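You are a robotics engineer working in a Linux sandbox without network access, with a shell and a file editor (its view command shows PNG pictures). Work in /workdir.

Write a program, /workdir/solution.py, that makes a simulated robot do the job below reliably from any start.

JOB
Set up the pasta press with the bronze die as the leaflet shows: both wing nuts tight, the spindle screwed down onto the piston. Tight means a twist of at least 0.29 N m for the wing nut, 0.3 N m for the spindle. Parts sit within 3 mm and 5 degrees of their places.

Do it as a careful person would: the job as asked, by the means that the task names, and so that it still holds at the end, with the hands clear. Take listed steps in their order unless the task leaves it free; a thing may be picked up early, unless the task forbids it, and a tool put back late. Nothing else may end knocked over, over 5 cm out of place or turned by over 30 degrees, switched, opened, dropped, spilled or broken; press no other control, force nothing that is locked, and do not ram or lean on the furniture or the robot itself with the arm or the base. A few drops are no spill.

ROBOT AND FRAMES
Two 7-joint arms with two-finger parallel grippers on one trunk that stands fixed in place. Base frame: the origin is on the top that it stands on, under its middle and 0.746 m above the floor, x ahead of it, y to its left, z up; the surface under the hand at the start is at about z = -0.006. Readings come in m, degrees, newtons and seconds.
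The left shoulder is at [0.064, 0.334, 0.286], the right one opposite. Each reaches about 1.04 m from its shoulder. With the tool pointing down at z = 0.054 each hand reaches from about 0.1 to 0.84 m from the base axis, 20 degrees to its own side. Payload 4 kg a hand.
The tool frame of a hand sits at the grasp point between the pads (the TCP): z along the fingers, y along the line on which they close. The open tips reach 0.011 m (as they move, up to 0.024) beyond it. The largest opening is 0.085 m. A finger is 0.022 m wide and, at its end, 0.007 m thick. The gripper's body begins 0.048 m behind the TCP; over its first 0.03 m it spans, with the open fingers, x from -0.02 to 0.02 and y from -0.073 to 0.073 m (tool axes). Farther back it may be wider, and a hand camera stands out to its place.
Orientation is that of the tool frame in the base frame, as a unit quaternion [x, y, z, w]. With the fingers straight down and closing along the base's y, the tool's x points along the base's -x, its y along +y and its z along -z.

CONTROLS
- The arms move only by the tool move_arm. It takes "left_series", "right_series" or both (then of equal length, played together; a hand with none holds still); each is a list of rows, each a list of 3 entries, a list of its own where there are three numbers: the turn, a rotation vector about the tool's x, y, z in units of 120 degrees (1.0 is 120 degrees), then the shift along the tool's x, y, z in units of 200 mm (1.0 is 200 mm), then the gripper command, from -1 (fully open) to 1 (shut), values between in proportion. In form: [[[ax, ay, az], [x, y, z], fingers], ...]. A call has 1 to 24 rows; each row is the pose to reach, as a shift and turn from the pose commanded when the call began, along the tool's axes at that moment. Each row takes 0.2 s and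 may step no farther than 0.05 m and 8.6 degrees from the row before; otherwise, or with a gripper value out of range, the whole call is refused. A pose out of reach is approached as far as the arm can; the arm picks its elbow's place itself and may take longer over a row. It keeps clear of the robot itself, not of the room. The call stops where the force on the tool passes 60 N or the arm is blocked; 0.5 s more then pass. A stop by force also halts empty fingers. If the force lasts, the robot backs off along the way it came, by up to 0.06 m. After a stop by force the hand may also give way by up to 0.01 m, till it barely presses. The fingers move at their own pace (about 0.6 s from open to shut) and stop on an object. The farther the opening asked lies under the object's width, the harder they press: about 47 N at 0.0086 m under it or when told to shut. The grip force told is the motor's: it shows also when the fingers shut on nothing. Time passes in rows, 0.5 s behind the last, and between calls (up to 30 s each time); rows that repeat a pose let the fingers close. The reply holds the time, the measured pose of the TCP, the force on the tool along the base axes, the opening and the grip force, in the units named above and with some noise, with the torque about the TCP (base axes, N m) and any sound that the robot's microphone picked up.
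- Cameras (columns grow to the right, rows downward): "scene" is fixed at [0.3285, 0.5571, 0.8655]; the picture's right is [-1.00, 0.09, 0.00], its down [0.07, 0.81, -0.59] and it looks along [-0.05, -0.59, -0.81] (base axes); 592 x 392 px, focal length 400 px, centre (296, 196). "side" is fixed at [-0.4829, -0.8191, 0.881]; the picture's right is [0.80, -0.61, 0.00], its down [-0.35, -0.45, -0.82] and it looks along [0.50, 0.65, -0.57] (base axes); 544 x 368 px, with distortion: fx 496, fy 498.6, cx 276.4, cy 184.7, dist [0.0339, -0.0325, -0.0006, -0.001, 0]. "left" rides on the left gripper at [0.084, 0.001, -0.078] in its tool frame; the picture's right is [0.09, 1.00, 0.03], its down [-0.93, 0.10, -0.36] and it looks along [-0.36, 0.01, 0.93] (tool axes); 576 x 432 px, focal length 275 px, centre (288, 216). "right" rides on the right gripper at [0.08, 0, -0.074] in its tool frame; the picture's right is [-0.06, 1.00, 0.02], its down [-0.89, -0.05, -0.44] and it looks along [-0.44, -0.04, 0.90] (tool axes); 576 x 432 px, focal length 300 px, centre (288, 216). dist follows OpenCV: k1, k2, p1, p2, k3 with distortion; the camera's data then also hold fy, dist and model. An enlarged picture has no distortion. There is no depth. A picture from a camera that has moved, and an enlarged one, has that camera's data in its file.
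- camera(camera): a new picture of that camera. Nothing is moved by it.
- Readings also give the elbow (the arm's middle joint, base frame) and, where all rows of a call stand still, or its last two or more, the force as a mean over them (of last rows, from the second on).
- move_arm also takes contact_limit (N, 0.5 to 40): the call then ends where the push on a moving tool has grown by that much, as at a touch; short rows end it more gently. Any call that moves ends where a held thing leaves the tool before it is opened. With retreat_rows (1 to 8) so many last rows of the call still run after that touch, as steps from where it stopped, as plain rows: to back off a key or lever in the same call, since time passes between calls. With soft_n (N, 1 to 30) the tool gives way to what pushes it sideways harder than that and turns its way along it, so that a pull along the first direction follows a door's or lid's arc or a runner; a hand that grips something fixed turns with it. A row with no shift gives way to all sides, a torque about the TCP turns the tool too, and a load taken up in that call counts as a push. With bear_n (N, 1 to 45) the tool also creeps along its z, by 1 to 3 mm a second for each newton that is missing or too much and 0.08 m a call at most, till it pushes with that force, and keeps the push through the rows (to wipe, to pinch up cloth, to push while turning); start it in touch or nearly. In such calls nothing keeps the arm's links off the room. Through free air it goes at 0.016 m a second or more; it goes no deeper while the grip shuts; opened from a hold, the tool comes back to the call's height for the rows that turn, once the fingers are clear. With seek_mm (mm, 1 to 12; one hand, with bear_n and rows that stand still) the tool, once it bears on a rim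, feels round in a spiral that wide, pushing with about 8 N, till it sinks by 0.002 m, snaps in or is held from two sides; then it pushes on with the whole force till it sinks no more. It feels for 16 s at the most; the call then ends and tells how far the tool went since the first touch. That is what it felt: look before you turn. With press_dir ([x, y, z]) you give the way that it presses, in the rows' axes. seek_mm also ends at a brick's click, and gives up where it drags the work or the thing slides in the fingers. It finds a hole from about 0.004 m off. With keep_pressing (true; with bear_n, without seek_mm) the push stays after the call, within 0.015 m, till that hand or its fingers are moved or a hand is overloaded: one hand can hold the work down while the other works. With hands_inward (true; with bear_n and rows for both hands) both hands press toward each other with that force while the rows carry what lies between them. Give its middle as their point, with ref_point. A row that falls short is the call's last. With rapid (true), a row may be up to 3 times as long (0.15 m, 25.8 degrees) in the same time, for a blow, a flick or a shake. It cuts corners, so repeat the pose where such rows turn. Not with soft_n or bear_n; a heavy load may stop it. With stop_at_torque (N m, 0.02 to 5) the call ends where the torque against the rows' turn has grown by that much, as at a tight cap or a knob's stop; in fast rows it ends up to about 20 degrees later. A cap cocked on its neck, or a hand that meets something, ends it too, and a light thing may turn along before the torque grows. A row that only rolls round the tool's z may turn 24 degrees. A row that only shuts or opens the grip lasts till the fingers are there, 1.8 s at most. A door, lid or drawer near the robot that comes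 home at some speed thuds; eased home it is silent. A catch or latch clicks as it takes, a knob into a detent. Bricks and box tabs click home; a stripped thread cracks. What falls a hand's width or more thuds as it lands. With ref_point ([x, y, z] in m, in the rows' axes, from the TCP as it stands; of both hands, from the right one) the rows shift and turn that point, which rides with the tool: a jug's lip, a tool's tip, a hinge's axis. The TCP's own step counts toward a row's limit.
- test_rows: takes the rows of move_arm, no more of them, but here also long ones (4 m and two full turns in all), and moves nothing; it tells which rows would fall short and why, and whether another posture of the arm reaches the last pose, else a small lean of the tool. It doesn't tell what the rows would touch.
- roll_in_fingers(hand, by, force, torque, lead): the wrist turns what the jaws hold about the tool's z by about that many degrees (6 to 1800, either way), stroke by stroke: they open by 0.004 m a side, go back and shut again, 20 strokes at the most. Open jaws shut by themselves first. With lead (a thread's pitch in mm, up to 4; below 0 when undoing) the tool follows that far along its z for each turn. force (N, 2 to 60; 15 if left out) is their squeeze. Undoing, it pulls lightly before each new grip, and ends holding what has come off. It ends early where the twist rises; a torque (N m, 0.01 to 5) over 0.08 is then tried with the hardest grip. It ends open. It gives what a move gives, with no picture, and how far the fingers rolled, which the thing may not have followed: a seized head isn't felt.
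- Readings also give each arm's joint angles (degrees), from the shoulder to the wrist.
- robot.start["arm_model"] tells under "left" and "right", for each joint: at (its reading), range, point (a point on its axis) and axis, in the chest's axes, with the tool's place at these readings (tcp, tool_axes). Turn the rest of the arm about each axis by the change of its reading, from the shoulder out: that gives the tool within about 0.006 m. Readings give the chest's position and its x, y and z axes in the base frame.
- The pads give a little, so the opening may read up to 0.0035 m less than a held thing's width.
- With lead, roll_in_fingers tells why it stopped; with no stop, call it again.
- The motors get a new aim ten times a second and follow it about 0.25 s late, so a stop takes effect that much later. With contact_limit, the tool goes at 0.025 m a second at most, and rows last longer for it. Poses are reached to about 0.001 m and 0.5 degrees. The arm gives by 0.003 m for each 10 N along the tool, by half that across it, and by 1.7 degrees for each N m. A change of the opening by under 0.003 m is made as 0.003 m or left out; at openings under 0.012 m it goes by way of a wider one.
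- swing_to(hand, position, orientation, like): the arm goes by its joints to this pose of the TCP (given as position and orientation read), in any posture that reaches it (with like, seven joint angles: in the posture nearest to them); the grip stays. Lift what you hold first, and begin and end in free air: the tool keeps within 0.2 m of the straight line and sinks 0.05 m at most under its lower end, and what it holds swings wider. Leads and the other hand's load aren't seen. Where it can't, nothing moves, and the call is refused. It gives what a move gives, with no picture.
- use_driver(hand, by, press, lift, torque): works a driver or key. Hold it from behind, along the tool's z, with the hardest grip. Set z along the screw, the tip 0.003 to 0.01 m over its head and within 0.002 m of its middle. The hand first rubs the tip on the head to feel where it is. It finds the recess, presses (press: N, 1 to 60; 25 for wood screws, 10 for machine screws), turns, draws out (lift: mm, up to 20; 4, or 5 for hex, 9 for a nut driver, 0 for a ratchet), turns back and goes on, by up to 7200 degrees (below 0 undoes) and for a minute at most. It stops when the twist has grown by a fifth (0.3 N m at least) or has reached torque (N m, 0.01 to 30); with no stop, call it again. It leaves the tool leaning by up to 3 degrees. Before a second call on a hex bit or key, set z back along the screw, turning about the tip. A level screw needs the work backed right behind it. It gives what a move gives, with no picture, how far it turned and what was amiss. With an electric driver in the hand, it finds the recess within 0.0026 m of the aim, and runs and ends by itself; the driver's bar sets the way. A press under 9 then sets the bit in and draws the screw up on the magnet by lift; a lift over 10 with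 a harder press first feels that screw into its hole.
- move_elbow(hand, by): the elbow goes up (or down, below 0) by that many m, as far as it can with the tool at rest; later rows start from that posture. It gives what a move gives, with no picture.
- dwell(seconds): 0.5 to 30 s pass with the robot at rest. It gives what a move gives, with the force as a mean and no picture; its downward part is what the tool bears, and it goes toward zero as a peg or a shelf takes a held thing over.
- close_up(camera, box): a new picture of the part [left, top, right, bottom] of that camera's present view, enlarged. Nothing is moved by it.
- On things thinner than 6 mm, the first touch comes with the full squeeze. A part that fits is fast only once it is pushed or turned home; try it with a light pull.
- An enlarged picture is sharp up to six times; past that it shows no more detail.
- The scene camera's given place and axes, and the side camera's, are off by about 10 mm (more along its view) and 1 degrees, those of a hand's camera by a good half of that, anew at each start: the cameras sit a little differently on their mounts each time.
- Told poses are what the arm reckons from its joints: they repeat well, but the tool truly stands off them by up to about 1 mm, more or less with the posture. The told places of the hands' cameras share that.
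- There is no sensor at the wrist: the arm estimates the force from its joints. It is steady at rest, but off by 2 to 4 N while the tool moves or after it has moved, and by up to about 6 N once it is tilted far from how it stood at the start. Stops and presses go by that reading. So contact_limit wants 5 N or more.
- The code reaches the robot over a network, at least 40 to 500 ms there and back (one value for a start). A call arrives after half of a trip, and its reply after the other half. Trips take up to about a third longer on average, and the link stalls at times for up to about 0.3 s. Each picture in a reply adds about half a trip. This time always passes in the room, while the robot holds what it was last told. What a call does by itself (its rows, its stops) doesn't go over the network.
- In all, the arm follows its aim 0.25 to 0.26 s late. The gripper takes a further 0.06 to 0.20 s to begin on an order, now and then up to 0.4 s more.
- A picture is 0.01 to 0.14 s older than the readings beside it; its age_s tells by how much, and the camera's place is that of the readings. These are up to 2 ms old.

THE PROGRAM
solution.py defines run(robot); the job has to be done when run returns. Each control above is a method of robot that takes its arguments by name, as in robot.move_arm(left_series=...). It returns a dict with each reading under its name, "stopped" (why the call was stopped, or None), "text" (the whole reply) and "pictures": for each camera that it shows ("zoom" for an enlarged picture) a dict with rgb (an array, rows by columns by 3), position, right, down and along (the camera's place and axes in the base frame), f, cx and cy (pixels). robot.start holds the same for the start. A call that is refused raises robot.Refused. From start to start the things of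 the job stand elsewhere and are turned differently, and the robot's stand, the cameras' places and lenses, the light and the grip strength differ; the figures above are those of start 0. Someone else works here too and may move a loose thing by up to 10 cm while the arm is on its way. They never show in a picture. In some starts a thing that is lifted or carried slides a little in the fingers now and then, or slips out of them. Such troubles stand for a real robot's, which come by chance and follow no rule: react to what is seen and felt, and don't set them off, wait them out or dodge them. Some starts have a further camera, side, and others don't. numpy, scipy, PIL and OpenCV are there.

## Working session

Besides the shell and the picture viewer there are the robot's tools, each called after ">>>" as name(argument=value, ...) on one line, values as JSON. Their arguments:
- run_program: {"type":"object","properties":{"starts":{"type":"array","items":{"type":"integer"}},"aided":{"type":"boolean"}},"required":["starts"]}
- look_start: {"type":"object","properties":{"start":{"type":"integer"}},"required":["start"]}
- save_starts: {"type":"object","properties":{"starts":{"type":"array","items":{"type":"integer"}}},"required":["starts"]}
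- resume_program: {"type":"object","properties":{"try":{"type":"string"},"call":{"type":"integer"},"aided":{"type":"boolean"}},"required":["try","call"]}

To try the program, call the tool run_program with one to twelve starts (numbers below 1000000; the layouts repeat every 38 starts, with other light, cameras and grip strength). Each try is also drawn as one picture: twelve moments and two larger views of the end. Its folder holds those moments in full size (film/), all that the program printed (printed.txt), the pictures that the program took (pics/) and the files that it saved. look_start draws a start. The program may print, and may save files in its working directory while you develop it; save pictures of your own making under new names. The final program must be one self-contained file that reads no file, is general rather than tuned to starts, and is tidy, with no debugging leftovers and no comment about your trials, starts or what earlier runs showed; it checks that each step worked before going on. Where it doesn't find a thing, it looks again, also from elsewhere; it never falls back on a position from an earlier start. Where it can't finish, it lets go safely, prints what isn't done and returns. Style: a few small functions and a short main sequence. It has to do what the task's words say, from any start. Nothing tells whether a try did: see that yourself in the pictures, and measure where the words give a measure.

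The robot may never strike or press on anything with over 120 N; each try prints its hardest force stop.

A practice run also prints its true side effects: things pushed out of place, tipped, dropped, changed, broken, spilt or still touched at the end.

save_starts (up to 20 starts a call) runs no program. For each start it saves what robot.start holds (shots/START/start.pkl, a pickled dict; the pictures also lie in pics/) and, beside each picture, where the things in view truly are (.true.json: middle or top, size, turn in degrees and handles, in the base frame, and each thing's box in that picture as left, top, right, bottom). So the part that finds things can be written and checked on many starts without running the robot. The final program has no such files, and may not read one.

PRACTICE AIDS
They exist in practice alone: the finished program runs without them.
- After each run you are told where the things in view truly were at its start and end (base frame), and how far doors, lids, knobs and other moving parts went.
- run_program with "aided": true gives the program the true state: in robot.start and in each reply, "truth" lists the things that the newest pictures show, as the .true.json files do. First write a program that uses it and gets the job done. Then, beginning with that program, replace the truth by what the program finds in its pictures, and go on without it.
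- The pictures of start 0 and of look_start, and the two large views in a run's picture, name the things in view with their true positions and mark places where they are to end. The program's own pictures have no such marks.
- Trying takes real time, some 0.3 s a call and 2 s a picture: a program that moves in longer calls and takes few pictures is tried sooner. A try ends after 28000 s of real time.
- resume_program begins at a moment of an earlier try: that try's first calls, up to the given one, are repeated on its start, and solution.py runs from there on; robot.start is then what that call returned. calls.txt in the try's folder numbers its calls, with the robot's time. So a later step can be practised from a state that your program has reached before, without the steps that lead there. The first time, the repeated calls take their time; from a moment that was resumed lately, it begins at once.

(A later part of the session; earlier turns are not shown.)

```bash
cd /workdir && cat src/d_arm.py
```

```text
# ---------------------------------------------------------------- arms

SHOULDER = np.array([0.06, 0.33, 0.286])
UPPER_ARM, FOREARM, WRIST = 0.4208, 0.3143, 0.3095
LEAST_ANGLES, MOST_ANGLES = np.array([[0, 0, 0, 15, 0, 10, 0], [120, 120, 0, 142, 90, 113, 160]])
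FULLY_OPEN = 0.085
TOUCH = 8
PLAY = np.array([0.6 * MM] * 3 + [0.3] * 3)


def finger_reach(opening):
    """How far the fingertips stand out beyond the TCP."""
    return np.sqrt(0.05715 ** 2 - (opening / 2 - 0.0062) ** 2) - 0.0328


@functools.cache
def hand_shape(opening):
    half, tip = opening / 2 / MM, finger_reach(opening) / MM
    solids = [box(20, 44, -90, -48, 5), rod(40, -125, -105, -85), rod(47, *range(-365, -120, 30)),
              box(20, 20, -104, -62, 5, at=(83, 0, 0)), box(25, 45, -155, -120, 5, at=(57, 0, 0)),
              box(12, 18, -102, -62, 3, at=(-45, 0, 0))]
    for s in BOTH:
        solids += [box(11, 3.3, tip - 38, tip, at=(0, s * (half + 3.3), 0)),
                   box(8, 3.3, tip - 42, tip - 6, at=(0, s * (half + 9.6), 0)),
                   box(18, 17, -60, tip - 40, 3, at=(0, s * (half + 17), 0)),
                   box(18, 12, -100, tip - 58, 3, at=(0, s * (50 + 0.28 * half), 0))]
    return Thing("hand", solids=solids)


class Arm:
    """One arm with its camera.

    load is the thing in its fingers, at its pose in the tool frame. offset makes its poses agree with the other arm's.
    """

    def __init__(self, robot, side):
        self.robot, self.side, self.sign = robot, side, 1 if side == "left" else -1
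        self.reply, self.grip, self.load = robot.start, FULLY_OPEN, None
        self.shoulder, self.offset = SHOULDER * [1, self.sign, 1], np.eye(4)
        data = robot.start["pictures"][side]
        self.mount, self.focal = inv(self.pose) @ told_pose(data), data["f"]
        self.camera_error, self.last_aim, self.caution = np.eye(4), self.pose, {}

    def reading(self, name):
        return np.array(self.reply[f"{self.side}_{name}"])

    @property
    def pose(self):
        return self.offset @ make_pose(self.reading("position"), Rotation.from_quat(self.reading("orientation")))

    @property
    def aim(self):
        """The commanded pose, from which rows count: it lies within the motors' play of the measured one."""
        return self.pose @ from_vector(np.clip(to_vector(inv(self.pose) @ self.last_aim), -PLAY, PLAY))

    @property
    def opening(self):
        return float(self.reading("gripper_width"))

    @property
    def hand(self):
        return hand_shape(self.opening).at(self.pose)

    @property
    def carried(self):
        return self.load.at(self.pose @ self.load.pose)

    def polar(self, pose):
        """A pose as the wrist's heading, reach and height, the tool's lean, and its roll from the heading."""
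        x, y, z = apply(pose, [0, 0, -WRIST]) - self.shoulder
        heading = np.degrees(np.arctan2(y, x))
        relative = turn("xz", 180, -heading) @ pose
        return np.r_[heading, np.hypot(x, y), z, Rotation.from_matrix(relative[:3, :3]).as_euler("XYZ", degrees=True)]

    def from_polar(self, heading, reach, height, *angles):
        wrist = shift(*self.shoulder) @ turn("z", heading) @ shift(reach, 0, height)
        return wrist @ turn("xxyz", 180, *angles) @ shift(z=WRIST)

    def roll(self, pose):
        return self.polar(pose)[5]

    def joints_for(self, pose):
        """Roughly the joint angles that reach a pose with the elbow up."""
        heading, reach, height, *_ = self.polar(pose)
        cosine = (reach ** 2 + height ** 2 - UPPER_ARM ** 2 - FOREARM ** 2) / (2 * UPPER_ARM * FOREARM)
        bend = np.arccos(np.clip(cosine, -1, 1))
        lean = np.arctan2(reach, height) - np.arctan2(FOREARM * np.sin(bend), UPPER_ARM + FOREARM * np.cos(bend))
        lean, bend = np.degrees([lean, bend])
        hand = turn("yz", -lean - bend, -heading) @ pose
        swivel, roll = self.sign * np.degrees(np.arctan2([hand[1, 2], -hand[2, 1]], [hand[0, 2], hand[2, 0]]))
        return np.array([-self.sign * heading, lean, 0, bend, swivel, tilt(hand), roll])

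    def reaches(self, pose):
        _, reach, _, _, _, roll = self.polar(pose)
        joints = abs(self.joints_for(pose))
        return reach > 0.15 and abs(roll) < 160 and all(LEAST_ANGLES <= joints) and all(joints <= MOST_ANGLES)

    def eased(self, pose, level):
        """An upright pose at that level which is near the given one and well within reach."""
        heading, reach, _, _, _, roll = self.polar(pose)
        return self.from_polar(*np.clip([heading, reach], [-55, 0.3], [55, 0.5]), level + WRIST - SHOULDER[2], 0, 0, 0.8 * roll)

    def arc(self, *stops):
        """Poses that lead from stop to stop round the shoulder and never roll the wrist through its limit."""
        path = []
        for first, last in itertools.pairwise(map(self.polar, stops)):
            samples = [self.from_polar(*values) for values in np.linspace(first, last, 21)]
            count = 20 * max(stride(a, b) for a, b in itertools.pairwise(samples))
            path += [self.from_polar(*values) for values in np.linspace(first, last, int(count) + 2)[1:]]
        return path

    def ways(self, goal):
        """Ways to a goal, each as rise, passage and descent: first direct ones, then such as lead through easy poses."""
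        for most_rise, level in itertools.product((0.4, 0.1, 0.01), np.arange(0.06, 0.42, 0.03)):
            up, down = (shift(z=np.clip(level - pose[2, 3], 0, most_rise)) @ pose for pose in (self.pose, goal))
            between = [self.eased(pose, level) for pose in (up, down) if most_rise < 0.4]
            yield self.arc(self.pose, up), self.arc(up, *between, down), self.arc(down, goal)

    def rows(self, poses):
        ways = [to_vector(inv(self.aim) @ pose) for pose in poses]
        for before, way in itertools.pairwise(ways):
            if norm(way[3:] - before[3:]) > 180:
                way[3:] *= 1 - 360 / norm(way[3:])
        fingers = float(np.clip(1 - 2 * self.grip / FULLY_OPEN, -1, 1))
        return {f"{self.side}_series": [[list(way[3:] / 120), list(way[:3] / 0.2), fingers] for way in ways]}

    def can_follow(self, path):
        chosen = np.linspace(len(path) - 1, 0, 24).astype(int)[::-1]
        return "short" not in self.robot.test_rows(**self.rows([path[k] for k in chosen]))["text"]

    def run(self, poses, **options):
        """Takes the TCP through the poses, a row for each; gives the reason if it was stopped."""
        while poses:
            poses = line(self.aim, poses[0]) + poses[1:]
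            batch, poses = poses[:24], poses[24:]
            self.reply = self.robot.move_arm(**self.rows(batch), **options)
            reason = self.reply["stopped"] or (apart(self.pose, batch[-1]) > 0.05 and "out of reach")
            self.last_aim = self.pose if reason else batch[-1]
            if reason:
                return reason
        return None

    def go(self, poses, **options):
        """Runs through the poses and makes sure of the last. An arm that has once bumped feels its way from then on."""
        for way in (poses + poses[-1:], poses[-1:], poses[-1:]):
            if reason := self.run(way, **(self.caution | options)):
                if "passed its limit" in reason:
                    self.caution = {"contact_limit": 20}
                raise Trouble(f"the {self.side} arm stopped: {reason}")
            if apart(self.pose, poses[-1]) < 1.1 * MM:
                return
        if apart(self.pose, poses[-1]) > 3 * MM:
            raise Trouble(f"the {self.side} arm fell short")

        self.grip = opening
        self.run([self.aim] * 2)

    def swing(self, pose):
        """Goes to the pose in the posture that joints_for assumes."""
        orientation = Rotation.from_matrix(pose[:3, :3]).as_quat()
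        with contextlib.suppress(self.robot.Refused):
            self.reply = self.robot.swing_to(hand=self.side, position=list(pose[:3, 3]), orientation=list(orientation),
                                             like=list(self.joints_for(pose)))
            self.last_aim = self.pose

    def twist(self, angle, step, pivot=shift(), **options):
        """Turns the hand clockwise, a step in each row, about the z axis of a pivot in the tool frame."""
        angles = np.linspace(0, angle, int(abs(angle) / step) + 2)[1:]
        return self.run([self.aim @ pivot @ turn("z", a) @ inv(pivot) for a in angles], **options)

    def viewpoint(self, target, distance, yaw, pitch):
        """The tool pose that has the target in the middle of the picture."""
        return pointing_down(target, yaw * self.sign, pitch) @ shift(*-apply(self.mount, [0, 0, distance]))

    def look(self, target=None, width=None):
        """A whole picture, or one that is about so wide round a target."""
        if width is None:
            return Picture(self.robot.camera(camera=self.side)["pictures"][self.side], self)
        x, y, depth = apply(inv(self.pose @ self.mount @ self.camera_error), target)
        half = FRAME / 2 * np.clip(width * self.focal / depth / FRAME[0], 1 / 6, 1)
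        middle = np.clip(FRAME / 2 + self.focal * np.array([x, y]) / depth, half, FRAME - half)
        reply = self.robot.close_up(camera=self.side, box=np.r_[middle - half, middle + half].tolist())
        return Picture(reply["pictures"]["zoom"], self)

    def sight(self, thing):
        return self.look(thing.middle(), 2.7 * norm(thing.points() - thing.middle(), axis=1).max() + 0.03)
```

```bash
cd /workdir && cat src/e_bench.py
```

```text
# ---------------------------------------------------------------- the bench

HALF_ROUND, ALL_ROUND = range(0, 180, 4), range(0, 360, 6)

# The distances, yaws and pitches from which each camera looks at the stand.
STAND_VIEWS = [(0.32, 0, 30), (0.34, 20, -20), (0.27, 60, 0), (0.34, 135, -20), (0.3, 150, 20), (0.27, 195, 0), (0.27, 260, 0)]

# The tilts at which a thing may rest, each with the turns that are worth trying.
FACES = {
    "stand": {0: HALF_ROUND},
    "leaflet": {0: range(-24, 25, 2)},
    "block": {0: HALF_ROUND},
    "barrel": {0: [0]},
    "yoke": {0: HALF_ROUND},
    "bronze die": {0: [0]},
    "spindle": {0: HALF_ROUND, 85.5: ALL_ROUND},
    "piston": {0: [0]},
    "steel die": {0: [0]},
    "wing nut": {0: HALF_ROUND},
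}


def faces(thing, level=0.0):
    """The poses in which a thing may rest at some level, with their turns."""
    poses = []
    for angle, yaws in FACES[thing.name].items():
        points = thing.at(turn("x", angle)).points()
        offset = shift(y=-points[:, 1].mean(), z=-points[:, 2].min()) if angle else shift()
        poses.append((shift(z=level) @ offset @ turn("x", angle), yaws))
    return poses


class Bench:
    """The two arms, and what they have seen of the things on the table."""

    def __init__(self, robot):
        self.arms = [Arm(robot, "left"), Arm(robot, "right")]
        self.stand = Thing("stand", shift(0.3, -0.1) @ turn("z", 90))
        self.fixed, self.built, self.loose = [], [], []

    @property
    def table(self):
        """The table top with the walls and stores round it; the stand is bolted square to it."""
        return Thing("table", self.stand.pose @ turn("z", -90))

    def others(self, thing=None):
        return [other for other in self.fixed + self.built + self.loose if other is not thing]

    def partner(self, arm):
        return self.arms[arm is self.arms[0]]

    def arms_for(self, point):
        """Both arms, first the one that reaches the point with more ease."""
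        return sorted(self.arms, key=lambda arm: abs(norm((point - arm.shoulder)[:2]) - 0.35))

    def obstacles(self, thing=None):
        return [self.table, Thing("trunk"), *self.others(thing)]

    def rest(self, arm):
        return pointing_down([0.38, self.stand.pose[1, 3] + 0.46 * arm.sign, 0.38], 90 * arm.sign)

    def park(self, arm):
        if apart(arm.pose, self.rest(arm)) > 0.02:
            self.fly(arm, self.rest(arm))
            arm.swing(self.rest(arm))

    def risk(self, bodies, passage, descent):
        """How much room the bodies lack, summed over a passage; endless if they would touch something."""
        total = 0.0
        for count, pose in enumerate(passage + descent):
            room = min(gap(body.at(pose @ body.pose), self.obstacles()) for body in bodies)
            if room < 0.5 * MM:
                return np.inf
            total += max(0.02 - room, 0) if count < len(passage) else 0
        return total

    def clear_ways(self, arm, goal, bodies):
        """The ways to a goal that have ample room, lowest first; then the tighter ones."""
        tight = []
        for rise, passage, descent in arm.ways(goal):
            risk = self.risk(bodies, passage, descent) if all(map(arm.reaches, passage[2:-2])) else np.inf
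            if risk == 0:
                yield rise, passage + descent
            elif risk < np.inf:
                tight.append((risk, rise, passage + descent))
        yield from (way[1:] for way in sorted(tight, key=lambda way: way[0]))

    def fly(self, arm, goal, opening=FULLY_OPEN):
        """Takes the hand to the goal; empty fingers go to that opening once they are up."""
        bodies = [hand_shape(arm.opening), arm.load] if arm.load else [hand_shape(opening)]
        for rise, onward in self.clear_ways(arm, goal, bodies):
            if arm.can_follow(rise + onward):
                if arm.load or arm.grip == opening:
                    return arm.go(rise + onward)
                arm.go(rise)
                arm.set_grip(opening)
                return arm.go(onward)
        self.unwind(arm)
        raise Trouble(f"the {arm.side} arm finds no clear way")

    def unwind(self, arm):
        """Lifts the hand into free air, and there brings the arm back into its usual posture."""
        arm.run(line(arm.pose, shift(z=0.38 - arm.pose[2, 3]) @ arm.pose), contact_limit=20)
        if arm.pose[2, 3] > 0.28:
            arm.swing(arm.eased(arm.pose, 0.38))

    def travel(self, arm, goal, opening=FULLY_OPEN):
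        self.park(self.partner(arm))
        self.fly(arm, goal, opening)

    def can_follow(self, arm, *stops):
        self.park(self.partner(arm))
        return arm.can_follow(arm.arc(arm.pose, *stops))

    def view(self, arms, target, distance, yaw, pitch, width=None):
        """A picture of the target, from as near to the wished direction as one of the arms can get."""
        changes = sorted(itertools.product(range(-180, 180, 20), range(-30, 31, 10)), key=norm)
        for arm, (more_yaw, more_pitch) in itertools.product(arms, changes):
            pose = arm.viewpoint(target, distance, yaw + more_yaw, pitch + more_pitch)
            if arm.reaches(pose) and gap(arm.hand.at(pose), self.obstacles()) > 0.03 and self.can_follow(arm, pose):
                self.travel(arm, pose)
                return arm.look(target, width)
        raise Trouble("there is no way to look")

    def find_stand(self):
        """Finds the stand, which also gives the parts' size, and calibrates both cameras on it."""
        pictures = [self.view(self.arms, [x, 0, 0], 0.5, 0, 20) for x in (0.4, 0.2)]
        _, self.stand = Map(pictures, self.stand.pose[:3, 3], (0.22, 0.45), 0.003).find(self.stand, faces(self.stand))
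        self.fixed = [self.stand]
        for arm, size_freedom in zip(self.arms, (0.03, 0)):
            pictures = [p for p in pictures if p.arm is arm]
            pictures += [self.view([arm], self.stand.spot(z=85)[:3, 3], *view, 0.26) for view in STAND_VIEWS]
            seen = self.stand if size_freedom else self.stand.at(self.stand.pose)
            for slack in (0.018, 0.008, 0.004):
                agreement = fit(seen, pictures, [0.02, 0.02, 0.01, 0, 0, 5, size_freedom] + [0.005] * 3 + [0.6] * 3, slack)
            if agreement < SURE:
                raise Trouble("the stand was not found")
            correction = shift(*(self.stand.pose - seen.pose)[:3, 3])
            arm.offset, arm.last_aim = correction @ arm.offset, correction @ arm.last_aim

    def survey(self):
        """A map of the whole table."""
        middle = self.stand.pose[:3, 3]
        pictures = [self.view([arm], middle + [x, y * arm.sign, 0], 0.48, yaw, pitch) for arm in self.arms[::-1]
                    for x, y, yaw, pitch in [(-0.12, 0.1, 0, 25), (0.1, 0.1, 0, 10), (0.12, 0.33, 30, 15), (-0.08, 0.33, 40, 30)]]
        return Map(pictures, middle, (0.36, 0.6), 0.002)

    def take_stock(self):
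        table = self.survey()
        sheets = [Thing("leaflet", size=size) for size in np.arange(0.93, 1.15, 0.03)]
        self.fixed = [self.stand, max((table.find(s, faces(s), [self.stand]) for s in sheets), key=lambda f: f[0])[1]]
        for name in ("block", "barrel", "yoke", "bronze die", "spindle", "piston", "steel die"):
            thing = Thing(name, size=self.stand.size)
            self.loose.append(table.find(thing, faces(thing), self.others())[1])

    def named(self, name):
        return [thing for thing in self.loose if thing.name == name]

    def close_views(self, point, reach):
        """A map of the table round a point."""
        middle = np.r_[point[:2], self.stand.pose[2, 3]]
        pictures = [self.view(self.arms_for(point), middle + [0, 0, 0.02], 0.35, yaw, pitch, 2.7 * reach) for yaw, pitch in [(10, 30), (150, 10)]]
        return Map(pictures, middle, (reach, reach), reach / 110)

    def refit(self, thing, pictures, lean, slack=0.005, rise=0.003, spins=SMALL_SPINS):
        """Tells whether a thing is about where it should be; if so, notes its exact pose."""
        lean = 4 if tilt(thing.pose) > 20 else lean
        return recognise(thing, pictures, [0.004, 0.004, rise, lean, lean, 6], slack, self.others(thing), spins=spins)

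    def find_in(self, near, thing):
        """Seeks a thing in a map from close by; if it is there, notes its pose."""
        block, = self.named("block")
        finds = [near.find(thing, [face], self.others(thing)) for face in faces(thing)]
        if thing.name == "wing nut":
            others = [other for other in self.others(thing) if other is not block]
            finds += [near.find(thing, [face], others) for face in faces(thing, 34 * MM * block.size)]
        score, found = max(finds, key=lambda find: find[0])
        before, thing.pose = thing.pose, found.pose
        if score > 0.15 and (self.refit(thing, near.pictures, 0, 0.003, 0.001)
                             or self.refit(thing, [near.pictures[-1].arm.sight(thing)], 0, 0.003, 0.001)):
            return True
        thing.pose = before
        return False

    def locate(self, thing):
        """Finds a thing near where it was last seen, or else anywhere on the table."""
        near = self.close_views(thing.middle(), 0.17)
        if self.find_in(near, thing) or self.refit(thing, near.pictures, 3):
            return
        table, ruled_out = self.survey(), []
        for _ in range(4):
            _, guess = table.find(thing, faces(thing), self.others(thing) + ruled_out)
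            if self.find_in(self.close_views(guess.middle(), 0.12), thing):
                return
            ruled_out.append(Thing("ruled out", shift(*guess.middle()), solids=[rod(80, 0, 1)]))
        raise Trouble(f"the {thing.name} was not found")

    def find_nuts(self):
        block, = self.named("block")
        near = self.close_views(block.middle(), 0.12)
        for _ in BOTH:
            nut = Thing("wing nut", block.pose, block.size)
            if not self.find_in(near, nut):
                self.locate(nut)
            self.loose.append(nut)
```

```bash
cd /workdir && cat src/f_handling.py
```

```text
# ---------------------------------------------------------------- handling

ANY_WAY, ANY_LEAN = range(0, 360, 15), range(-25, 136, 5)

# Where a part may be held: the level, how far the tips go past it, the width there, the turns of the hand.
NUT_HUB, SPINDLE_HUB = (7, 3, 17, (0, 180)), (80, 9, 26, (0, 180))
HOLDS = {
    "bronze die": [(10, 4, 50, ANY_WAY)],
    "barrel": [(66, 10, 56, ANY_WAY)],
    "piston": [(29, 8, 14, ANY_WAY)],
    "yoke": [(7, 4, 44, (0, 180)), (22, 7, 30, ANY_WAY)],
    "wing nut": [(18, 7, 41, (90, 270)), NUT_HUB],
    "spindle": [SPINDLE_HUB, (38, 1, 15, ANY_WAY)],
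}


def is_handy(pose):
    """Whether a hand at this pose comes from above and closes level."""
    return tilt(pose) > 124 and abs(pose[2, 1]) < 0.15


@dataclass
class Grasp:
    """An arm's TCP in the frame of a part, and the part's width there."""
    arm: Arm
    pose: np.ndarray
    width: float

    @property
    def opening(self):
        return self.width + 0.012

    def room(self, thing_pose, obstacles, opening):
        """The hand's clearance on a part at that pose, and on its way to it and up from it."""
        pose = thing_pose @ self.pose
        way = [p for back in (0.012, 0.045, 0.1) for p in (pose @ shift(z=-back), shift(z=back) @ pose)]
        if not (is_handy(pose) and all(map(self.arm.reaches, [pose, *way]))):
            return 0.0
        least = min(gap(hand_shape(width).at(pose), obstacles) for width in (self.width, opening))
        return 0.0 if least < 0.7 * MM else min(0.015, 8 * least, *(gap(hand_shape(opening).at(p), obstacles) for p in way))

    def merit(self, thing_pose, obstacles, opening):
        """More for room, easy reach and an upright hand; 0 where the grasp is not possible."""
        room, pose = self.room(thing_pose, obstacles, opening), thing_pose @ self.pose
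        if room < 0.004:
            return 0.0
        _, reach, _, _, _, roll = self.arm.polar(pose)
        return room / 0.004 - abs(reach - 0.42) / 0.15 - abs(roll) / 400 + tilt(pose) / 10

    def best_goal(self, goals, obstacles):
        """The goal at which this grasp has most merit, or None."""
        merits = [self.merit(goal, obstacles, self.width + 0.008) for goal in goals]
        return goals[np.argmax(merits)] if any(merits) else None


def grasps(arms, thing, hold, leans):
    level, bite, width = np.array(hold[:3]) * MM * thing.size
    for arm, lean, spin in itertools.product(arms, leans, hold[3]):
        pose = shift(z=level) @ turn("zy", spin, 180 + lean) @ shift(z=bite - finger_reach(width))
        if is_handy(thing.pose @ pose) and gap(hand_shape(width + 0.003).at(pose), [thing.at(shift())]) > 0.5 * MM:
            yield Grasp(arm, pose, width)


def plan(bench, thing, goals, leans):
    """The thing, the best grasp that brings it to one of the goals, and that goal; or None."""
    obstacles = bench.obstacles(thing)
    among_pegs = thing.name == "wing nut" and gap(thing, bench.named("block")) < 0.003
    for hold in HOLDS[thing.name][:1 if among_pegs else None]:
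        options = [(grasp.merit(thing.pose, obstacles, grasp.opening), grasp) for grasp in grasps(bench.arms, thing, hold, leans)]
        for merit, grasp in sorted(options, key=lambda option: -option[0]):
            if merit and (goal := grasp.best_goal(goals, obstacles)) is not None:
                stops = [shift(z=up) @ pose @ grasp.pose for pose in (thing.pose, goal) for up in (0.1, 0, 0.1)]
                if bench.can_follow(grasp.arm, *stops):
                    return thing, grasp, goal
    return None


def seize(thing, grasp):
    """Goes the last short way to a thing and shuts the fingers on it."""
    arm = grasp.arm
    arm.go(line(arm.pose, thing.pose @ grasp.pose, 0.004), contact_limit=TOUCH)
    arm.set_grip(grasp.width - 0.01)
    if abs(arm.opening - grasp.width) > 0.004:
        raise Trouble(f"the fingers missed the {thing.name}")
    arm.load = thing.at(inv(arm.pose) @ thing.pose)


def pick(bench, thing, grasp):
    """Comes up to a thing, looking again at each stage, and lifts it."""
    def confirm(slack):
        seen = bench.refit(thing, [arm.sight(thing)], 0, slack, 0.0005)
        if not seen or gap(arm.hand.at(thing.pose @ grasp.pose), bench.obstacles(thing)) < 0:
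            raise Trouble(f"the {thing.name} is no longer where it was")

    arm = grasp.arm
    bench.travel(arm, thing.pose @ grasp.pose @ shift(z=-0.08), grasp.opening)
    confirm(0.008)
    arm.go(line(arm.pose, thing.pose @ grasp.pose @ shift(z=-0.03), 0.015))
    confirm(0.003)
    seize(thing, grasp)
    bench.loose.remove(thing)
    lift(bench, arm)
    check_load(arm, 0.005)


def lift(bench, arm):
    """Raises the load a little: straight up if there is room, else away from what is near."""
    def room(way):
        return min(0.01, *(gap(body.at(way @ body.pose), bench.obstacles()) for body in (arm.hand, arm.carried)))

    way = max((shift(x, y, 0.04) for x, y in itertools.product((0, 0.01, -0.01), repeat=2)), key=room)
    arm.go(line(arm.pose, way @ arm.pose, 0.012))


def check_load(arm, slack):
    """Notes how the load sits in the fingers; tells whether it was seen there."""
    thing = arm.carried
    lean = np.degrees(np.arctan2(*arm.load.pose[[0, 2], 2]))
    pivot = arm.pose @ shift(z=finger_reach(arm.opening) - 0.005) @ turn("y", lean)
    seen = recognise(thing, [arm.sight(thing)], [0.003, 0.001, 0.0015, 0.5, 3, 5], slack, pivot=pivot)
    arm.load.pose = inv(arm.pose) @ thing.pose
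    return seen


def hover(bench, arm, goal):
    """Carries the load to a pose in the air; tells whether it was seen there."""
    bench.travel(arm, shift(z=0.02) @ goal @ inv(arm.load.pose))
    check_load(arm, 0.012)
    arm.go([goal @ inv(arm.load.pose)])
    return check_load(arm, 0.003)


def lower(arm, depth):
    """Sinks gently, or rises, till something holds the load back."""
    arm.run(line(arm.aim, shift(z=-depth) @ arm.aim, 1.3 * MM), contact_limit=TOUCH)


def withdraw(arm, distance=0.045):
    arm.load = None
    arm.set_grip(arm.opening + 0.008)
    arm.run(line(arm.pose, arm.pose @ shift(z=-distance), 0.012))


def let_go(arm):
    thing = arm.carried
    withdraw(arm)
    return thing


def free_spots(bench, thing):
    """Upright poses at each of the few places on the table that have the most room round them."""
    spots = np.array(list(itertools.product(np.arange(0.1, 0.5, 0.01), np.arange(-0.3, 0.3, 0.01), bench.stand.pose[2:3, 3])))
    room = np.min([other.distance(spots + [0, 0, up]) - up / 2 for other in bench.obstacles(thing)[1:] for up in (0.005, 0.12)], axis=0)
    strain = np.max([abs(norm((spots - arm.shoulder)[:, :2], axis=1) - 0.42) for arm in bench.arms], axis=0)
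    worth = np.minimum(room, 0.12) - 0.2 * strain
    for _ in range(4):
        spot = spots[worth.argmax()]
        worth[norm(spots - spot, axis=1) < 0.1] = -1
        yield [shift(*spot) @ turn("z", spin) for spin in ANY_WAY]


def put_down(bench, arm, goal):
    hover(bench, arm, shift(z=0.005) @ goal)
    lower(arm, 0.015)
    bench.loose.append(let_go(arm))


def set_aside(bench, arm):
    grasp = Grasp(arm, inv(arm.load.pose), arm.opening)
    for upright, (face, _) in itertools.product(free_spots(bench, arm.load), faces(arm.load)):
        if (goal := grasp.best_goal([pose @ face for pose in upright], bench.obstacles())) is not None:
            return put_down(bench, arm, goal)
    raise Trouble(f"there is no place for the {arm.load.name}")


def recover(bench):
    """Frees both hands: what they still carry is put down on the table."""
    for arm in bench.arms:
        if arm.load and arm.opening - arm.grip > 0.004:
            set_aside(bench, arm)
        elif arm.load:
            lost, arm.load = arm.carried, None
            lost.pose[2, 3] = bench.stand.pose[2, 3]
            bench.loose.append(lost)
        elif arm.grip < FULLY_OPEN:
            withdraw(arm)


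def stopovers(bench, thing):
    """Moves that stand a thing up on a free spot; then such as lay it there so that it can be stood up next."""
    for (face, _), upright in itertools.product(faces(thing), free_spots(bench, thing)):
        goals = [pose @ face for pose in upright]
        if tilt(face):
            goals = [goal for goal in goals[::3] if plan(bench, thing.at(goal), upright, ANY_LEAN)]
        yield plan(bench, thing, goals, ANY_LEAN)


def take(bench, name, goals):
    """Picks up a part from straight above, if need be after moving it; gives the arm and the goal that suits it."""
    for _ in range(4):
        for thing, grasp, goal in filter(None, (plan(bench, thing, goals, [0]) for thing in bench.named(name))):
            pick(bench, thing, grasp)
            return grasp.arm, goal
        for thing, grasp, goal in filter(None, (move for thing in bench.named(name) for move in stopovers(bench, thing))):
            pick(bench, thing, grasp)
            put_down(bench, grasp.arm, goal)
            break
    raise Trouble(f"the {name} cannot be gripped")
```

```bash
cd /workdir && cat src/g_job.py; cat src/dev.py
```

```text
# ---------------------------------------------------------------- the job

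# The level on the stand at which a part comes to rest, how far it dips in on its way there, and its possible turns.
SEATS = {
    "bronze die": (51, 5, ANY_WAY),
    "barrel": (56, 9, ANY_WAY),
    "piston": (108, 24, ANY_WAY),
    "yoke": (132, 22, (0, 180)),
    "wing nut": (152.5, 1, ANY_WAY),
    "spindle": (163, 1, ANY_WAY),
}
ROD_SPACING, YOKE_TOP = 56, 12

# The pitch of each thread, and a hold on the hub, in which the wings or the bar bear on the fingers if it slips.
THREADS = {"wing nut": (1.5 * MM, NUT_HUB), "spindle": (4 * MM, SPINDLE_HUB)}
MOST_ROLL = 135

# Twists in N m. The arm's estimate may be 0.3 too high, so TIGHT lies well over what the job asks.
SNUG, TIGHT = 0.4, 0.8


def seat(bench, arm, goal):
    """Brings the load home, or starts it on its thread; if that fails, it is lifted off again."""
    name = arm.load.name
    height = (SEATS[name][1] * bench.stand.size + 4) * MM
    if not hover(bench, arm, shift(z=height) @ goal):
        raise Trouble(f"the {name} has slipped")
    stand = bench.stand.at(bench.stand.pose)
    if fit(stand, [arm.look()], [0.002, 0.002], 0.002, [arm.carried, *bench.built]) > SEEN:
        goal = stand.pose @ inv(bench.stand.pose) @ goal
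    arm.go([shift(z=height) @ goal @ inv(arm.load.pose)])
    lower(arm, height + 0.008)
    for search in ({}, {"seek_mm": 4}, {}):
        if arm.carried.pose[2, 3] > goal[2, 3] + 2 * MM:
            arm.run([arm.aim] * 3, bear_n=38 if name == "piston" else 12, **search)
    if arm.carried.pose[2, 3] > goal[2, 3] + 3.5 * MM:
        arm.go(line(arm.aim, shift(z=height) @ arm.aim, 0.005))
    elif name in THREADS:
        arm.twist(MOST_ROLL - arm.roll(arm.pose), 8, arm.load.pose @ turn("x", 180), bear_n=9, stop_at_torque=SNUG)
        lower(arm, -0.008)
    return arm.carried.pose[2, 3] < goal[2, 3] + 3.5 * MM


def both_sides(bench, arm, part):
    return [bench.view([arm], part.middle(), 0.25, yaw, -10, 0.16) for yaw in (180, 0)]


def is_home(part, goal):
    x, y, z = (part.pose - goal)[:3, 3]
    return np.hypot(x, y) < 3 * MM and -20 * MM < z < 3 * MM and tilt(part.pose) < 4


def install(bench, name, side=0):
    """Fetches a part, puts it in its place and looks whether it sits there."""
    level, _, spins = SEATS[name]
    goals = [bench.stand.spot(ROD_SPACING * side, 0, level) @ turn("z", spin) for spin in spins]
    part = min(bench.named(name), key=lambda thing: apart(thing.pose, goals[0]))
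    if not is_home(part, goals[0]):
        arm, goal = take(bench, name, goals)
        if name in THREADS:
            goal = min(goals, key=lambda goal: (arm.roll(goal @ inv(arm.load.pose)) + MOST_ROLL) % 360)
        if not any(seat(bench, arm, goal) for _ in range(3)):
            raise Trouble(f"the {name} does not go home")
        bench.loose.append(part := let_go(arm))
        if name not in THREADS:
            part.pose = goal
        if not (bench.refit(part, both_sides(bench, arm, part), 3) and is_home(part, goal)):
            raise Trouble(f"the {name} is not seated")
    bench.loose.remove(part)
    bench.built.append(part)


def gauge(bench, arm, part):
    """Looks how far a threaded part has still to go: all three end level with the yoke's top."""
    yoke = bench.built[3]
    pictures = both_sides(bench, arm, part)
    if not (bench.refit(yoke, pictures, 1) and bench.refit(part, pictures, 0, spins=ALL_SPINS)):
        raise Trouble(f"the {part.name} is not on its thread")
    return part.pose[2, 3] - yoke.spot(z=YOKE_TOP)[2, 3]


def wind(bench, arm, part, angle, step, torque):
    """Turns a part down its thread, stroke by stroke; tells whether the twist reached that torque on the way."""
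    pitch, hold = THREADS[part.name]
    part.pose = shift(*part.pose[:3, 3]) @ turn("z", to_vector(part.pose)[5])
    for stroke in range(int(angle / 180) + 3):
        grasp = min(grasps([arm], part, hold, [0]), key=lambda g: (arm.roll(part.pose @ g.pose) + MOST_ROLL) % 360)
        if stroke:
            arm.twist(arm.roll(part.pose @ grasp.pose) - arm.roll(arm.pose), 23)
        else:
            bench.travel(arm, shift(z=0.03) @ part.pose @ grasp.pose, grasp.opening)
        seize(part, grasp)
        roll = arm.roll(arm.pose)
        stopped = arm.twist(min(angle, MOST_ROLL - roll), step, bear_n=5, stop_at_torque=torque)
        reached = "torque" in str(stopped) and "torque" in str(arm.twist(15, 1, stop_at_torque=torque))
        turned = arm.roll(arm.pose) - roll
        part.pose, angle = part.pose @ turn("z", -turned) @ shift(z=-pitch * turned / 360), angle - turned
        withdraw(arm, 0.03)
        if reached or angle < 10:
            return reached
    return False


def run_down(bench, index):
    """Screws a part down till it all but touches; one nut tightened alone would cock the yoke."""
    part = bench.built[index]
    arm = bench.arms_for(part.middle())[0]
    snug = False
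    for _ in range(5):
        height = gauge(bench, arm, part)
        angle = 360 * height / THREADS[part.name][0] - 90
        if angle < 60 or (snug and height < 2 * MM):
            return
        snug = wind(bench, arm, part, angle * (0.75 if angle > 720 else 1), 15, SNUG)
    raise Trouble(f"the {part.name} does not run down its thread")


def tighten(bench, index):
    part = bench.built[index]
    arm = bench.arms_for(part.middle())[0]
    run_down(bench, index)
    if not wind(bench, arm, part, 720, 2, TIGHT) or abs(gauge(bench, arm, part)) > 2.5 * MM:
        raise Trouble(f"the {part.name} does not come tight on its seat")


def find_parts(bench):
    bench.loose.clear()
    for arm in bench.arms:
        arm.swing(bench.rest(arm))
    bench.find_stand()
    bench.take_stock()
    bench.find_nuts()


STEPS = [
    ("find the parts", find_parts),
    ("put in the bronze die", install, "bronze die"),
    ("put on the barrel", install, "barrel"),
    ("push in the piston", install, "piston"),
    ("put on the yoke", install, "yoke"),
    ("start the first wing nut", install, "wing nut", 1),
    ("run down the first wing nut", run_down, 4),
    ("start the second wing nut", install, "wing nut", -1),
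    ("tighten the second wing nut", tighten, 5),
    ("tighten the first wing nut", tighten, 4),
    ("start the spindle", install, "spindle"),
    ("tighten the spindle", tighten, 6),
]


def attempt(robot, bench, step, *arguments):
    """Tries a step several times; after each failure the hands are freed and its parts are sought again."""
    for tries in range(6):
        try:
            if tries:
                recover(bench)
                for thing in bench.loose:
                    if thing.name in arguments:
                        bench.locate(thing)
            step(bench, *arguments)
            return True
        except (Trouble, robot.Refused) as trouble:
            print("Trouble:", trouble)
    return False


def stand_clear(bench):
    for arm in bench.arms:
        if arm.load:
            lower(arm, arm.pose[2, 3])
            withdraw(arm)
        bench.park(arm)


def run(robot):
    bench = Bench(robot)
    steps = list(STEPS)
    while steps and attempt(robot, bench, *steps[0][1:]):
        steps.pop(0)
    attempt(robot, bench, recover)
    attempt(robot, bench, stand_clear)
    print("Not done: " + "; ".join(step[0] for step in steps) if steps else "The press is set up.")




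# ---- dev hooks
import pickle, time, os
LOG=[]; FITS=[]; T0=time.time()
def V(p):
    v=to_vector(p); yaw=np.degrees(np.arctan2(p[1,0],p[0,0])); return f"[{v[0]*1e3:.1f} {v[1]*1e3:.1f} {v[2]*1e3:.1f} yaw {yaw:.1f} tilt {tilt(p):.1f}]"
_pi=Picture.__init__
def _pinit(self,data,arm):
    _pi(self,data,arm); self.n=len(LOG)
    LOG.append(dict({k:v for k,v in data.items() if k!='rgb'},jpg=cv2.imencode('.png',data['rgb'])[1],side=arm.side,reply={k:v for k,v in arm.reply.items() if k not in('pictures','text','arm_model')},err=arm.camera_error))
Picture.__init__=_pinit
def TT(t): return (t.name,t.pose.copy(),t.size)
_fit=fit
def fit(thing,pictures,freedom,slack,others=(),pivot=None):
    p0=thing.pose; rec=dict(thing=TT(thing),pics=[p.n for p in pictures],freedom=freedom,slack=slack,others=[TT(o) for o in others if o.name in SHAPES],pivot=pivot)
    q=_fit(thing,pictures,freedom,slack,others,pivot); rec.update(out=TT(thing),q=q); FITS.append(rec)
    print(f"   fit#{len(FITS)-1} {thing.name} p{[p.n for p in pictures]} q={q:.2f} {V(thing.pose)} moved {((thing.pose-p0)[:3,3]*1e3).round(1)} s={thing.size:.3f}")
    return q
_find=Map.find
def _f(self,thing,*a,**k):
    t=time.time(); r=_find(self,thing,*a,**k); print(f"   find {thing.name} {r[0]:.2f} {V(r[1].pose)} {time.time()-t:.1f}s"); return r
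Map.find=_f
class Spy:
    def __init__(s,r): s._r=r; s.n=0; s.t=0; s.side='left'
    def __getattr__(s,k):
        f=getattr(s._r,k)
        if k in('start','Refused'): return f
        def g(**kw):
            s.n+=1; r=f(**kw); s.t=r.get('time',s.t)
            opts={a:b for a,b in kw.items() if not a.endswith('series')}
            if k in('move_arm','roll_in_fingers','dwell') and (opts or r['stopped'] or 'sound' in r['text'] or len(kw.get('left_series') or kw.get('right_series'))==1 and 'holds_tight' in [f.name for f in __import__('traceback').extract_stack()]):
                side=kw.get('hand') or ('left' if 'left_series' in kw else 'right' if 'right_series' in kw else s.side); s.side=side
                p=make_pose(r[side+'_position'],Rotation.from_quat(r[side+'_orientation']))
                extra={a:b for a,b in r.items() if not a.startswith(('left','right','chest','text','pictures','time','stopped','truth'))}
                print(f"   c{s.n} t{s.t:.0f} {side[0]} {opts} {V(p)} F{r[side+'_wrist_force']} T{r[side+'_torque']} w{r[side+'_gripper_width']*1e3:.1f} g{r[side+'_grasp_force']}",(r['stopped'] or '')[:90],extra or '')
            if k=='test_rows' and 'short' in r['text']: print('   ',r['text'])
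            return r
        return g
_ar=Arm.run
def _arun(self,poses,**o):
    r=_ar(self,poses,**o)
    if not o and (r or apart(self.pose,poses[-1])>.002):
        t=self.reply['text']; print(f"   SHORT c{SPY.n} {self.side} want {V(poses[-1])} is {V(self.pose)} q{self.reading('joint angles').round()} model{self.joints_for(self.pose).round()} F{self.reading('wrist_force')} | {t[:t.find('time')][:200]!r}")
    return r
Arm.run=_arun
SNAP={}; BENCH=[]
_bi=Bench.__init__
def _binit(self,robot): _bi(self,robot); BENCH.append(self)
Bench.__init__=_binit
def snap():
    b=BENCH[-1]
    SNAP[SPY.n]=dict(fixed=[TT(t) for t in b.fixed],built=[TT(t) for t in b.built],loose=[TT(t) for t in b.loose],arms=[(a.camera_error,None,a.grip,a.load and TT(a.load),a.mount,a.focal) for a in b.arms])
def restore(robot):
    import base64
    S,st=pickle.loads(base64.b64decode(STATE)); SPY.n=CALL
    b=Bench(type('R',(),dict(start=st)))
    b.fixed,b.built,b.loose=([Thing(*t) for t in S[k]] for k in('fixed','built','loose')); b.stand=b.fixed[0]
    for a,(a.camera_error,a.cast,a.grip,l,a.mount,a.focal) in zip(b.arms,S['arms']): a.load=l and Thing(*l); a.robot=robot; a.reply=robot.start
    SPY.start=st
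    return b
def _wrap(name):
    f=globals().get(name)
    if not f: return
    def sh(a): return f"{a.name}{V(a.pose)}" if isinstance(a,Thing) else f"grasp {a.arm.side} w{a.width*1e3:.0f} {V(a.pose)}" if type(a).__name__=='Grasp' else V(a) if getattr(a,'shape',0)==(4,4) else ' '.join(map(sh,a)) if isinstance(a,tuple) else f"{a:.5f}" if isinstance(a,float) else str(a) if isinstance(a,(str,int,bool,np.bool_)) or a is None else ''
    def g(*a,**k):
        print(f"> {name} c{SPY.n} t{SPY.t:.0f} r{time.time()-T0:.0f}",sh(a)); snap(); r=f(*a,**k); snap()
        if r is not None: print(f"< {name}",sh(r))
        return r
    globals()[name]=g
for _n in 'pick seat let_go put_down install recover gauge wind run_down tighten'.split(): _wrap(_n)
STEPS=[(s[0],globals()[s[1].__name__],*s[2:]) for s in STEPS]
_run=run
def run(robot):
    global SPY
    SPY=Spy(robot)
    np.set_printoptions(suppress=True,linewidth=200)
    try: _run(SPY)
    except Exception:
        import traceback; print('CRASH',traceback.format_exc())
    finally:
        st=dict(SPY.start); st['pictures']={k:v for k,v in st['pictures'].items() if k in('left','right')}
        pickle.dump(dict(start=st,pics=LOG,fits=FITS,snap=SNAP),open('log.pkl','wb'))
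        for t in BENCH[-1].built: print('BUILT',t.name,apply(inv(BENCH[-1].stand.frame),t.pose[:3,3]).round(1),round(tilt(t.pose),1))
        print('END',f"c{SPY.n} t{SPY.t:.0f} r{time.time()-T0:.0f} cpu{time.process_time():.0f} mem{__import__('resource').getrusage(0).ru_maxrss//1024}")
        print(' '*2500)
```

```bash
cd /workdir && cat ed.py sm.sh lg.sh res.sh multi.py state.py; for f in src/x_*.py; do echo "== $f"; cut -c1-300 $f; done
```

```text
def sub(path,a,b,n=1):
    path='/workdir/src/'+path+'.py'; s=open(path).read(); assert s.count(a)>=1,(path,a); open(path,'w').write(s.replace(a,b) if n==0 else s.replace(a,b,n))
def cut(path,a,z,b):
    """replace from a up to (not including) z"""
    path='/workdir/src/'+path+'.py'; s=open(path).read(); i=s.index(a); j=s.index(z,i+1); open(path,'w').write(s[:i]+b+s[j:])
#!/bin/bash
# short summary of runs: sm.sh 028
for d in /workdir/runs/$1*; do echo "== $(basename $d)"; grep "Trouble\|CRASH\|Error\|^END\|Not done\|set up\|seek_mm\|< seat False\|sound\|left the tool" $d/printed.txt | sed "s/ F\[.*g[0-9.]* / /; s/stopped in row [0-9]* ([a-z]* hand)://; s/{'bear_n': \([0-9]*\), 'seek_mm': 4}/seek\1/" | cut -c1-150; grep "^< gauge" $d/printed.txt | awk '{printf "%.2f ",$3*1000} END{print ""}'; grep ^BUILT $d/printed.txt | cut -c7- | tr -s ' ' | tr '\n' ';'; echo; done
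#!/bin/bash
# compact log view (runs of fits on the same pictures are folded to the best): lg.sh RUN [extra grep -v pattern]
python3 - /workdir/runs/$1/printed.txt <<'P' | grep -v "find \|stand p\|^  File\|^    [a-z~^ ]\|^< plan\|^> let_go\|^> plan${2:+\\|$2}" | sed "s/stopped in row \([0-9]*\) ([a-z]* hand): the force on the tool changed.*/STOP\1/; s/ s=[01]\.[0-9]*//; s/{'contact_limit': 8}/cl/; s/ yaw / y/g; s/ tilt / t/g; s/{'bear_n': 5, 'stop_at_torque': /b/; s/{'stop_at_torque': /s/; s/stopped in row \([0-9]*\) ([a-z]* hand): the torque grew.*/TORQ\1/" | tr -s ' ' | cut -c1-170
import sys,re,itertools
def key(l):
    m=re.match(r'\s+fit#\d+ (.*? p\[.*?\]) q=',l); return m[1] if m else object()
for k,g in itertools.groupby(open(sys.argv[1]),key):
    g=list(g); best=g[0]
    if len(g)>1:
        q=lambda l:float(re.search(r'q=([-\d.]+)',l)[1])
        for l in g:
            if q(l)>q(best)+.02: best=l
    print(best,end='')
P
#!/bin/bash
# res.sh RUN CALL FROM [TO]: build for resume_program at step FROM
cd /workdir; python3 state.py $1 $2 && echo "FROM,TO=$3,${4:-99}" >> src/x_state.py && python3 build.py x_state x_res dev
import pickle,sys,base64
M={}
for a in sys.argv[1:-2]:
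    run,call=a.split(':'); D=pickle.load(open(f'runs/{run}/log.pkl','rb')); st=D['start']
    st['pictures']={k:{a:b for a,b in v.items() if a!='rgb'} for k,v in st['pictures'].items()}
    M[tuple(st['left_position'])]=base64.b64encode(pickle.dumps((D['snap'][int(call)],st))).decode()
open('src/x_state.py','w').write(f"STATES={M!r}\nCALL=0\nFROM,TO={sys.argv[-2]},{sys.argv[-1]}\n")
"""python3 state.py RUN CALL -> src/x_state.py (use bench=restore(robot) with resume_program)"""
import sys,pickle,base64
D=pickle.load(open(f'/workdir/runs/{sys.argv[1]}/log.pkl','rb')); c=int(sys.argv[2]); st=D['start']
for p in st['pictures'].values(): p['rgb']=p['rgb'][::40,::40]
open('/workdir/src/x_state.py','w').write(f"CALL={c}\nSTATE={base64.b64encode(pickle.dumps((D['snap'][c],st)))!r}\n")
== src/x_exp.py
def run(robot):
    bench=restore(robot); arm=bench.arms[0]; part=bench.built[6]
    HOLDS['wing nut']=[(7,3,17,(0,180))]
    grasp = min(grasps([arm], part, [0]), key=lambda g: (-g.width, (arm.roll(part.pose @ g.pose) + MOST_ROLL) % 360))
    arm.grip = grasp.width + 0.008
    bench.travel(arm, shift(z=0.025) @ part.pose @ grasp.pose)
    seize(part, grasp)
    for k in range(20):
        if arm.twist(3,1.6,stop_at_torque=5): break
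    withdraw(arm)
    part.pose=part.pose@turn('z',-10)
    gauge(bench,arm,part)
== src/x_jump.py
def run(robot):
    global STATE
    STATE=STATES[min(STATES,key=lambda k:norm(np.array(k)-robot.start['left_position']))]
    bench=restore(robot)
    for arm in bench.arms: arm.swing(bench.rest(arm))
    try:
        level, _, spins = SEATS['spindle']
        arm,goal=take(bench,'spindle',[bench.stand.spot(0, 0, level) @ turn("z", spin) for spin in spins])
        hover(bench,arm,shift(z=.005)@goal); print('GOT THERE')
    except Trouble as t: print('Trouble:',t)
    try: stand_clear(bench)
    except Trouble as t: print('Trouble:',t)
== src/x_res.py
def run(robot):
    bench=restore(robot); steps=STEPS[FROM:TO]
    while steps and attempt(robot, bench, *steps[0][1:]): steps.pop(0)
    attempt(robot, bench, stand_clear)
    print([s[0] for s in steps])
== src/x_state.py
STATES={(0.384, 0.2532, 0.3703): 'gASVCBsAAAAAAAB9lCiMBWZpeGVklF2UKIwFc3RhbmSUjBZudW1weS5fY29yZS5tdWx0aWFycmF5lIwMX3JlY29uc3RydWN0lJOUjAVudW1weZSMB25kYXJyYXmUk5RLAIWUQwFilIeUUpQoSwFLBEsEhpRoB4wFZHR5cGWUk5SMAmY4lImIh5RSlChLA4wBPJROTk5K/////0r/////SwB0lGKJQ4CaRc9zuvyaP9ruPZAn/e+/AAAAAAAAAAAifH9TdhfVP9
CALL=0
FROM,TO=10,12
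```

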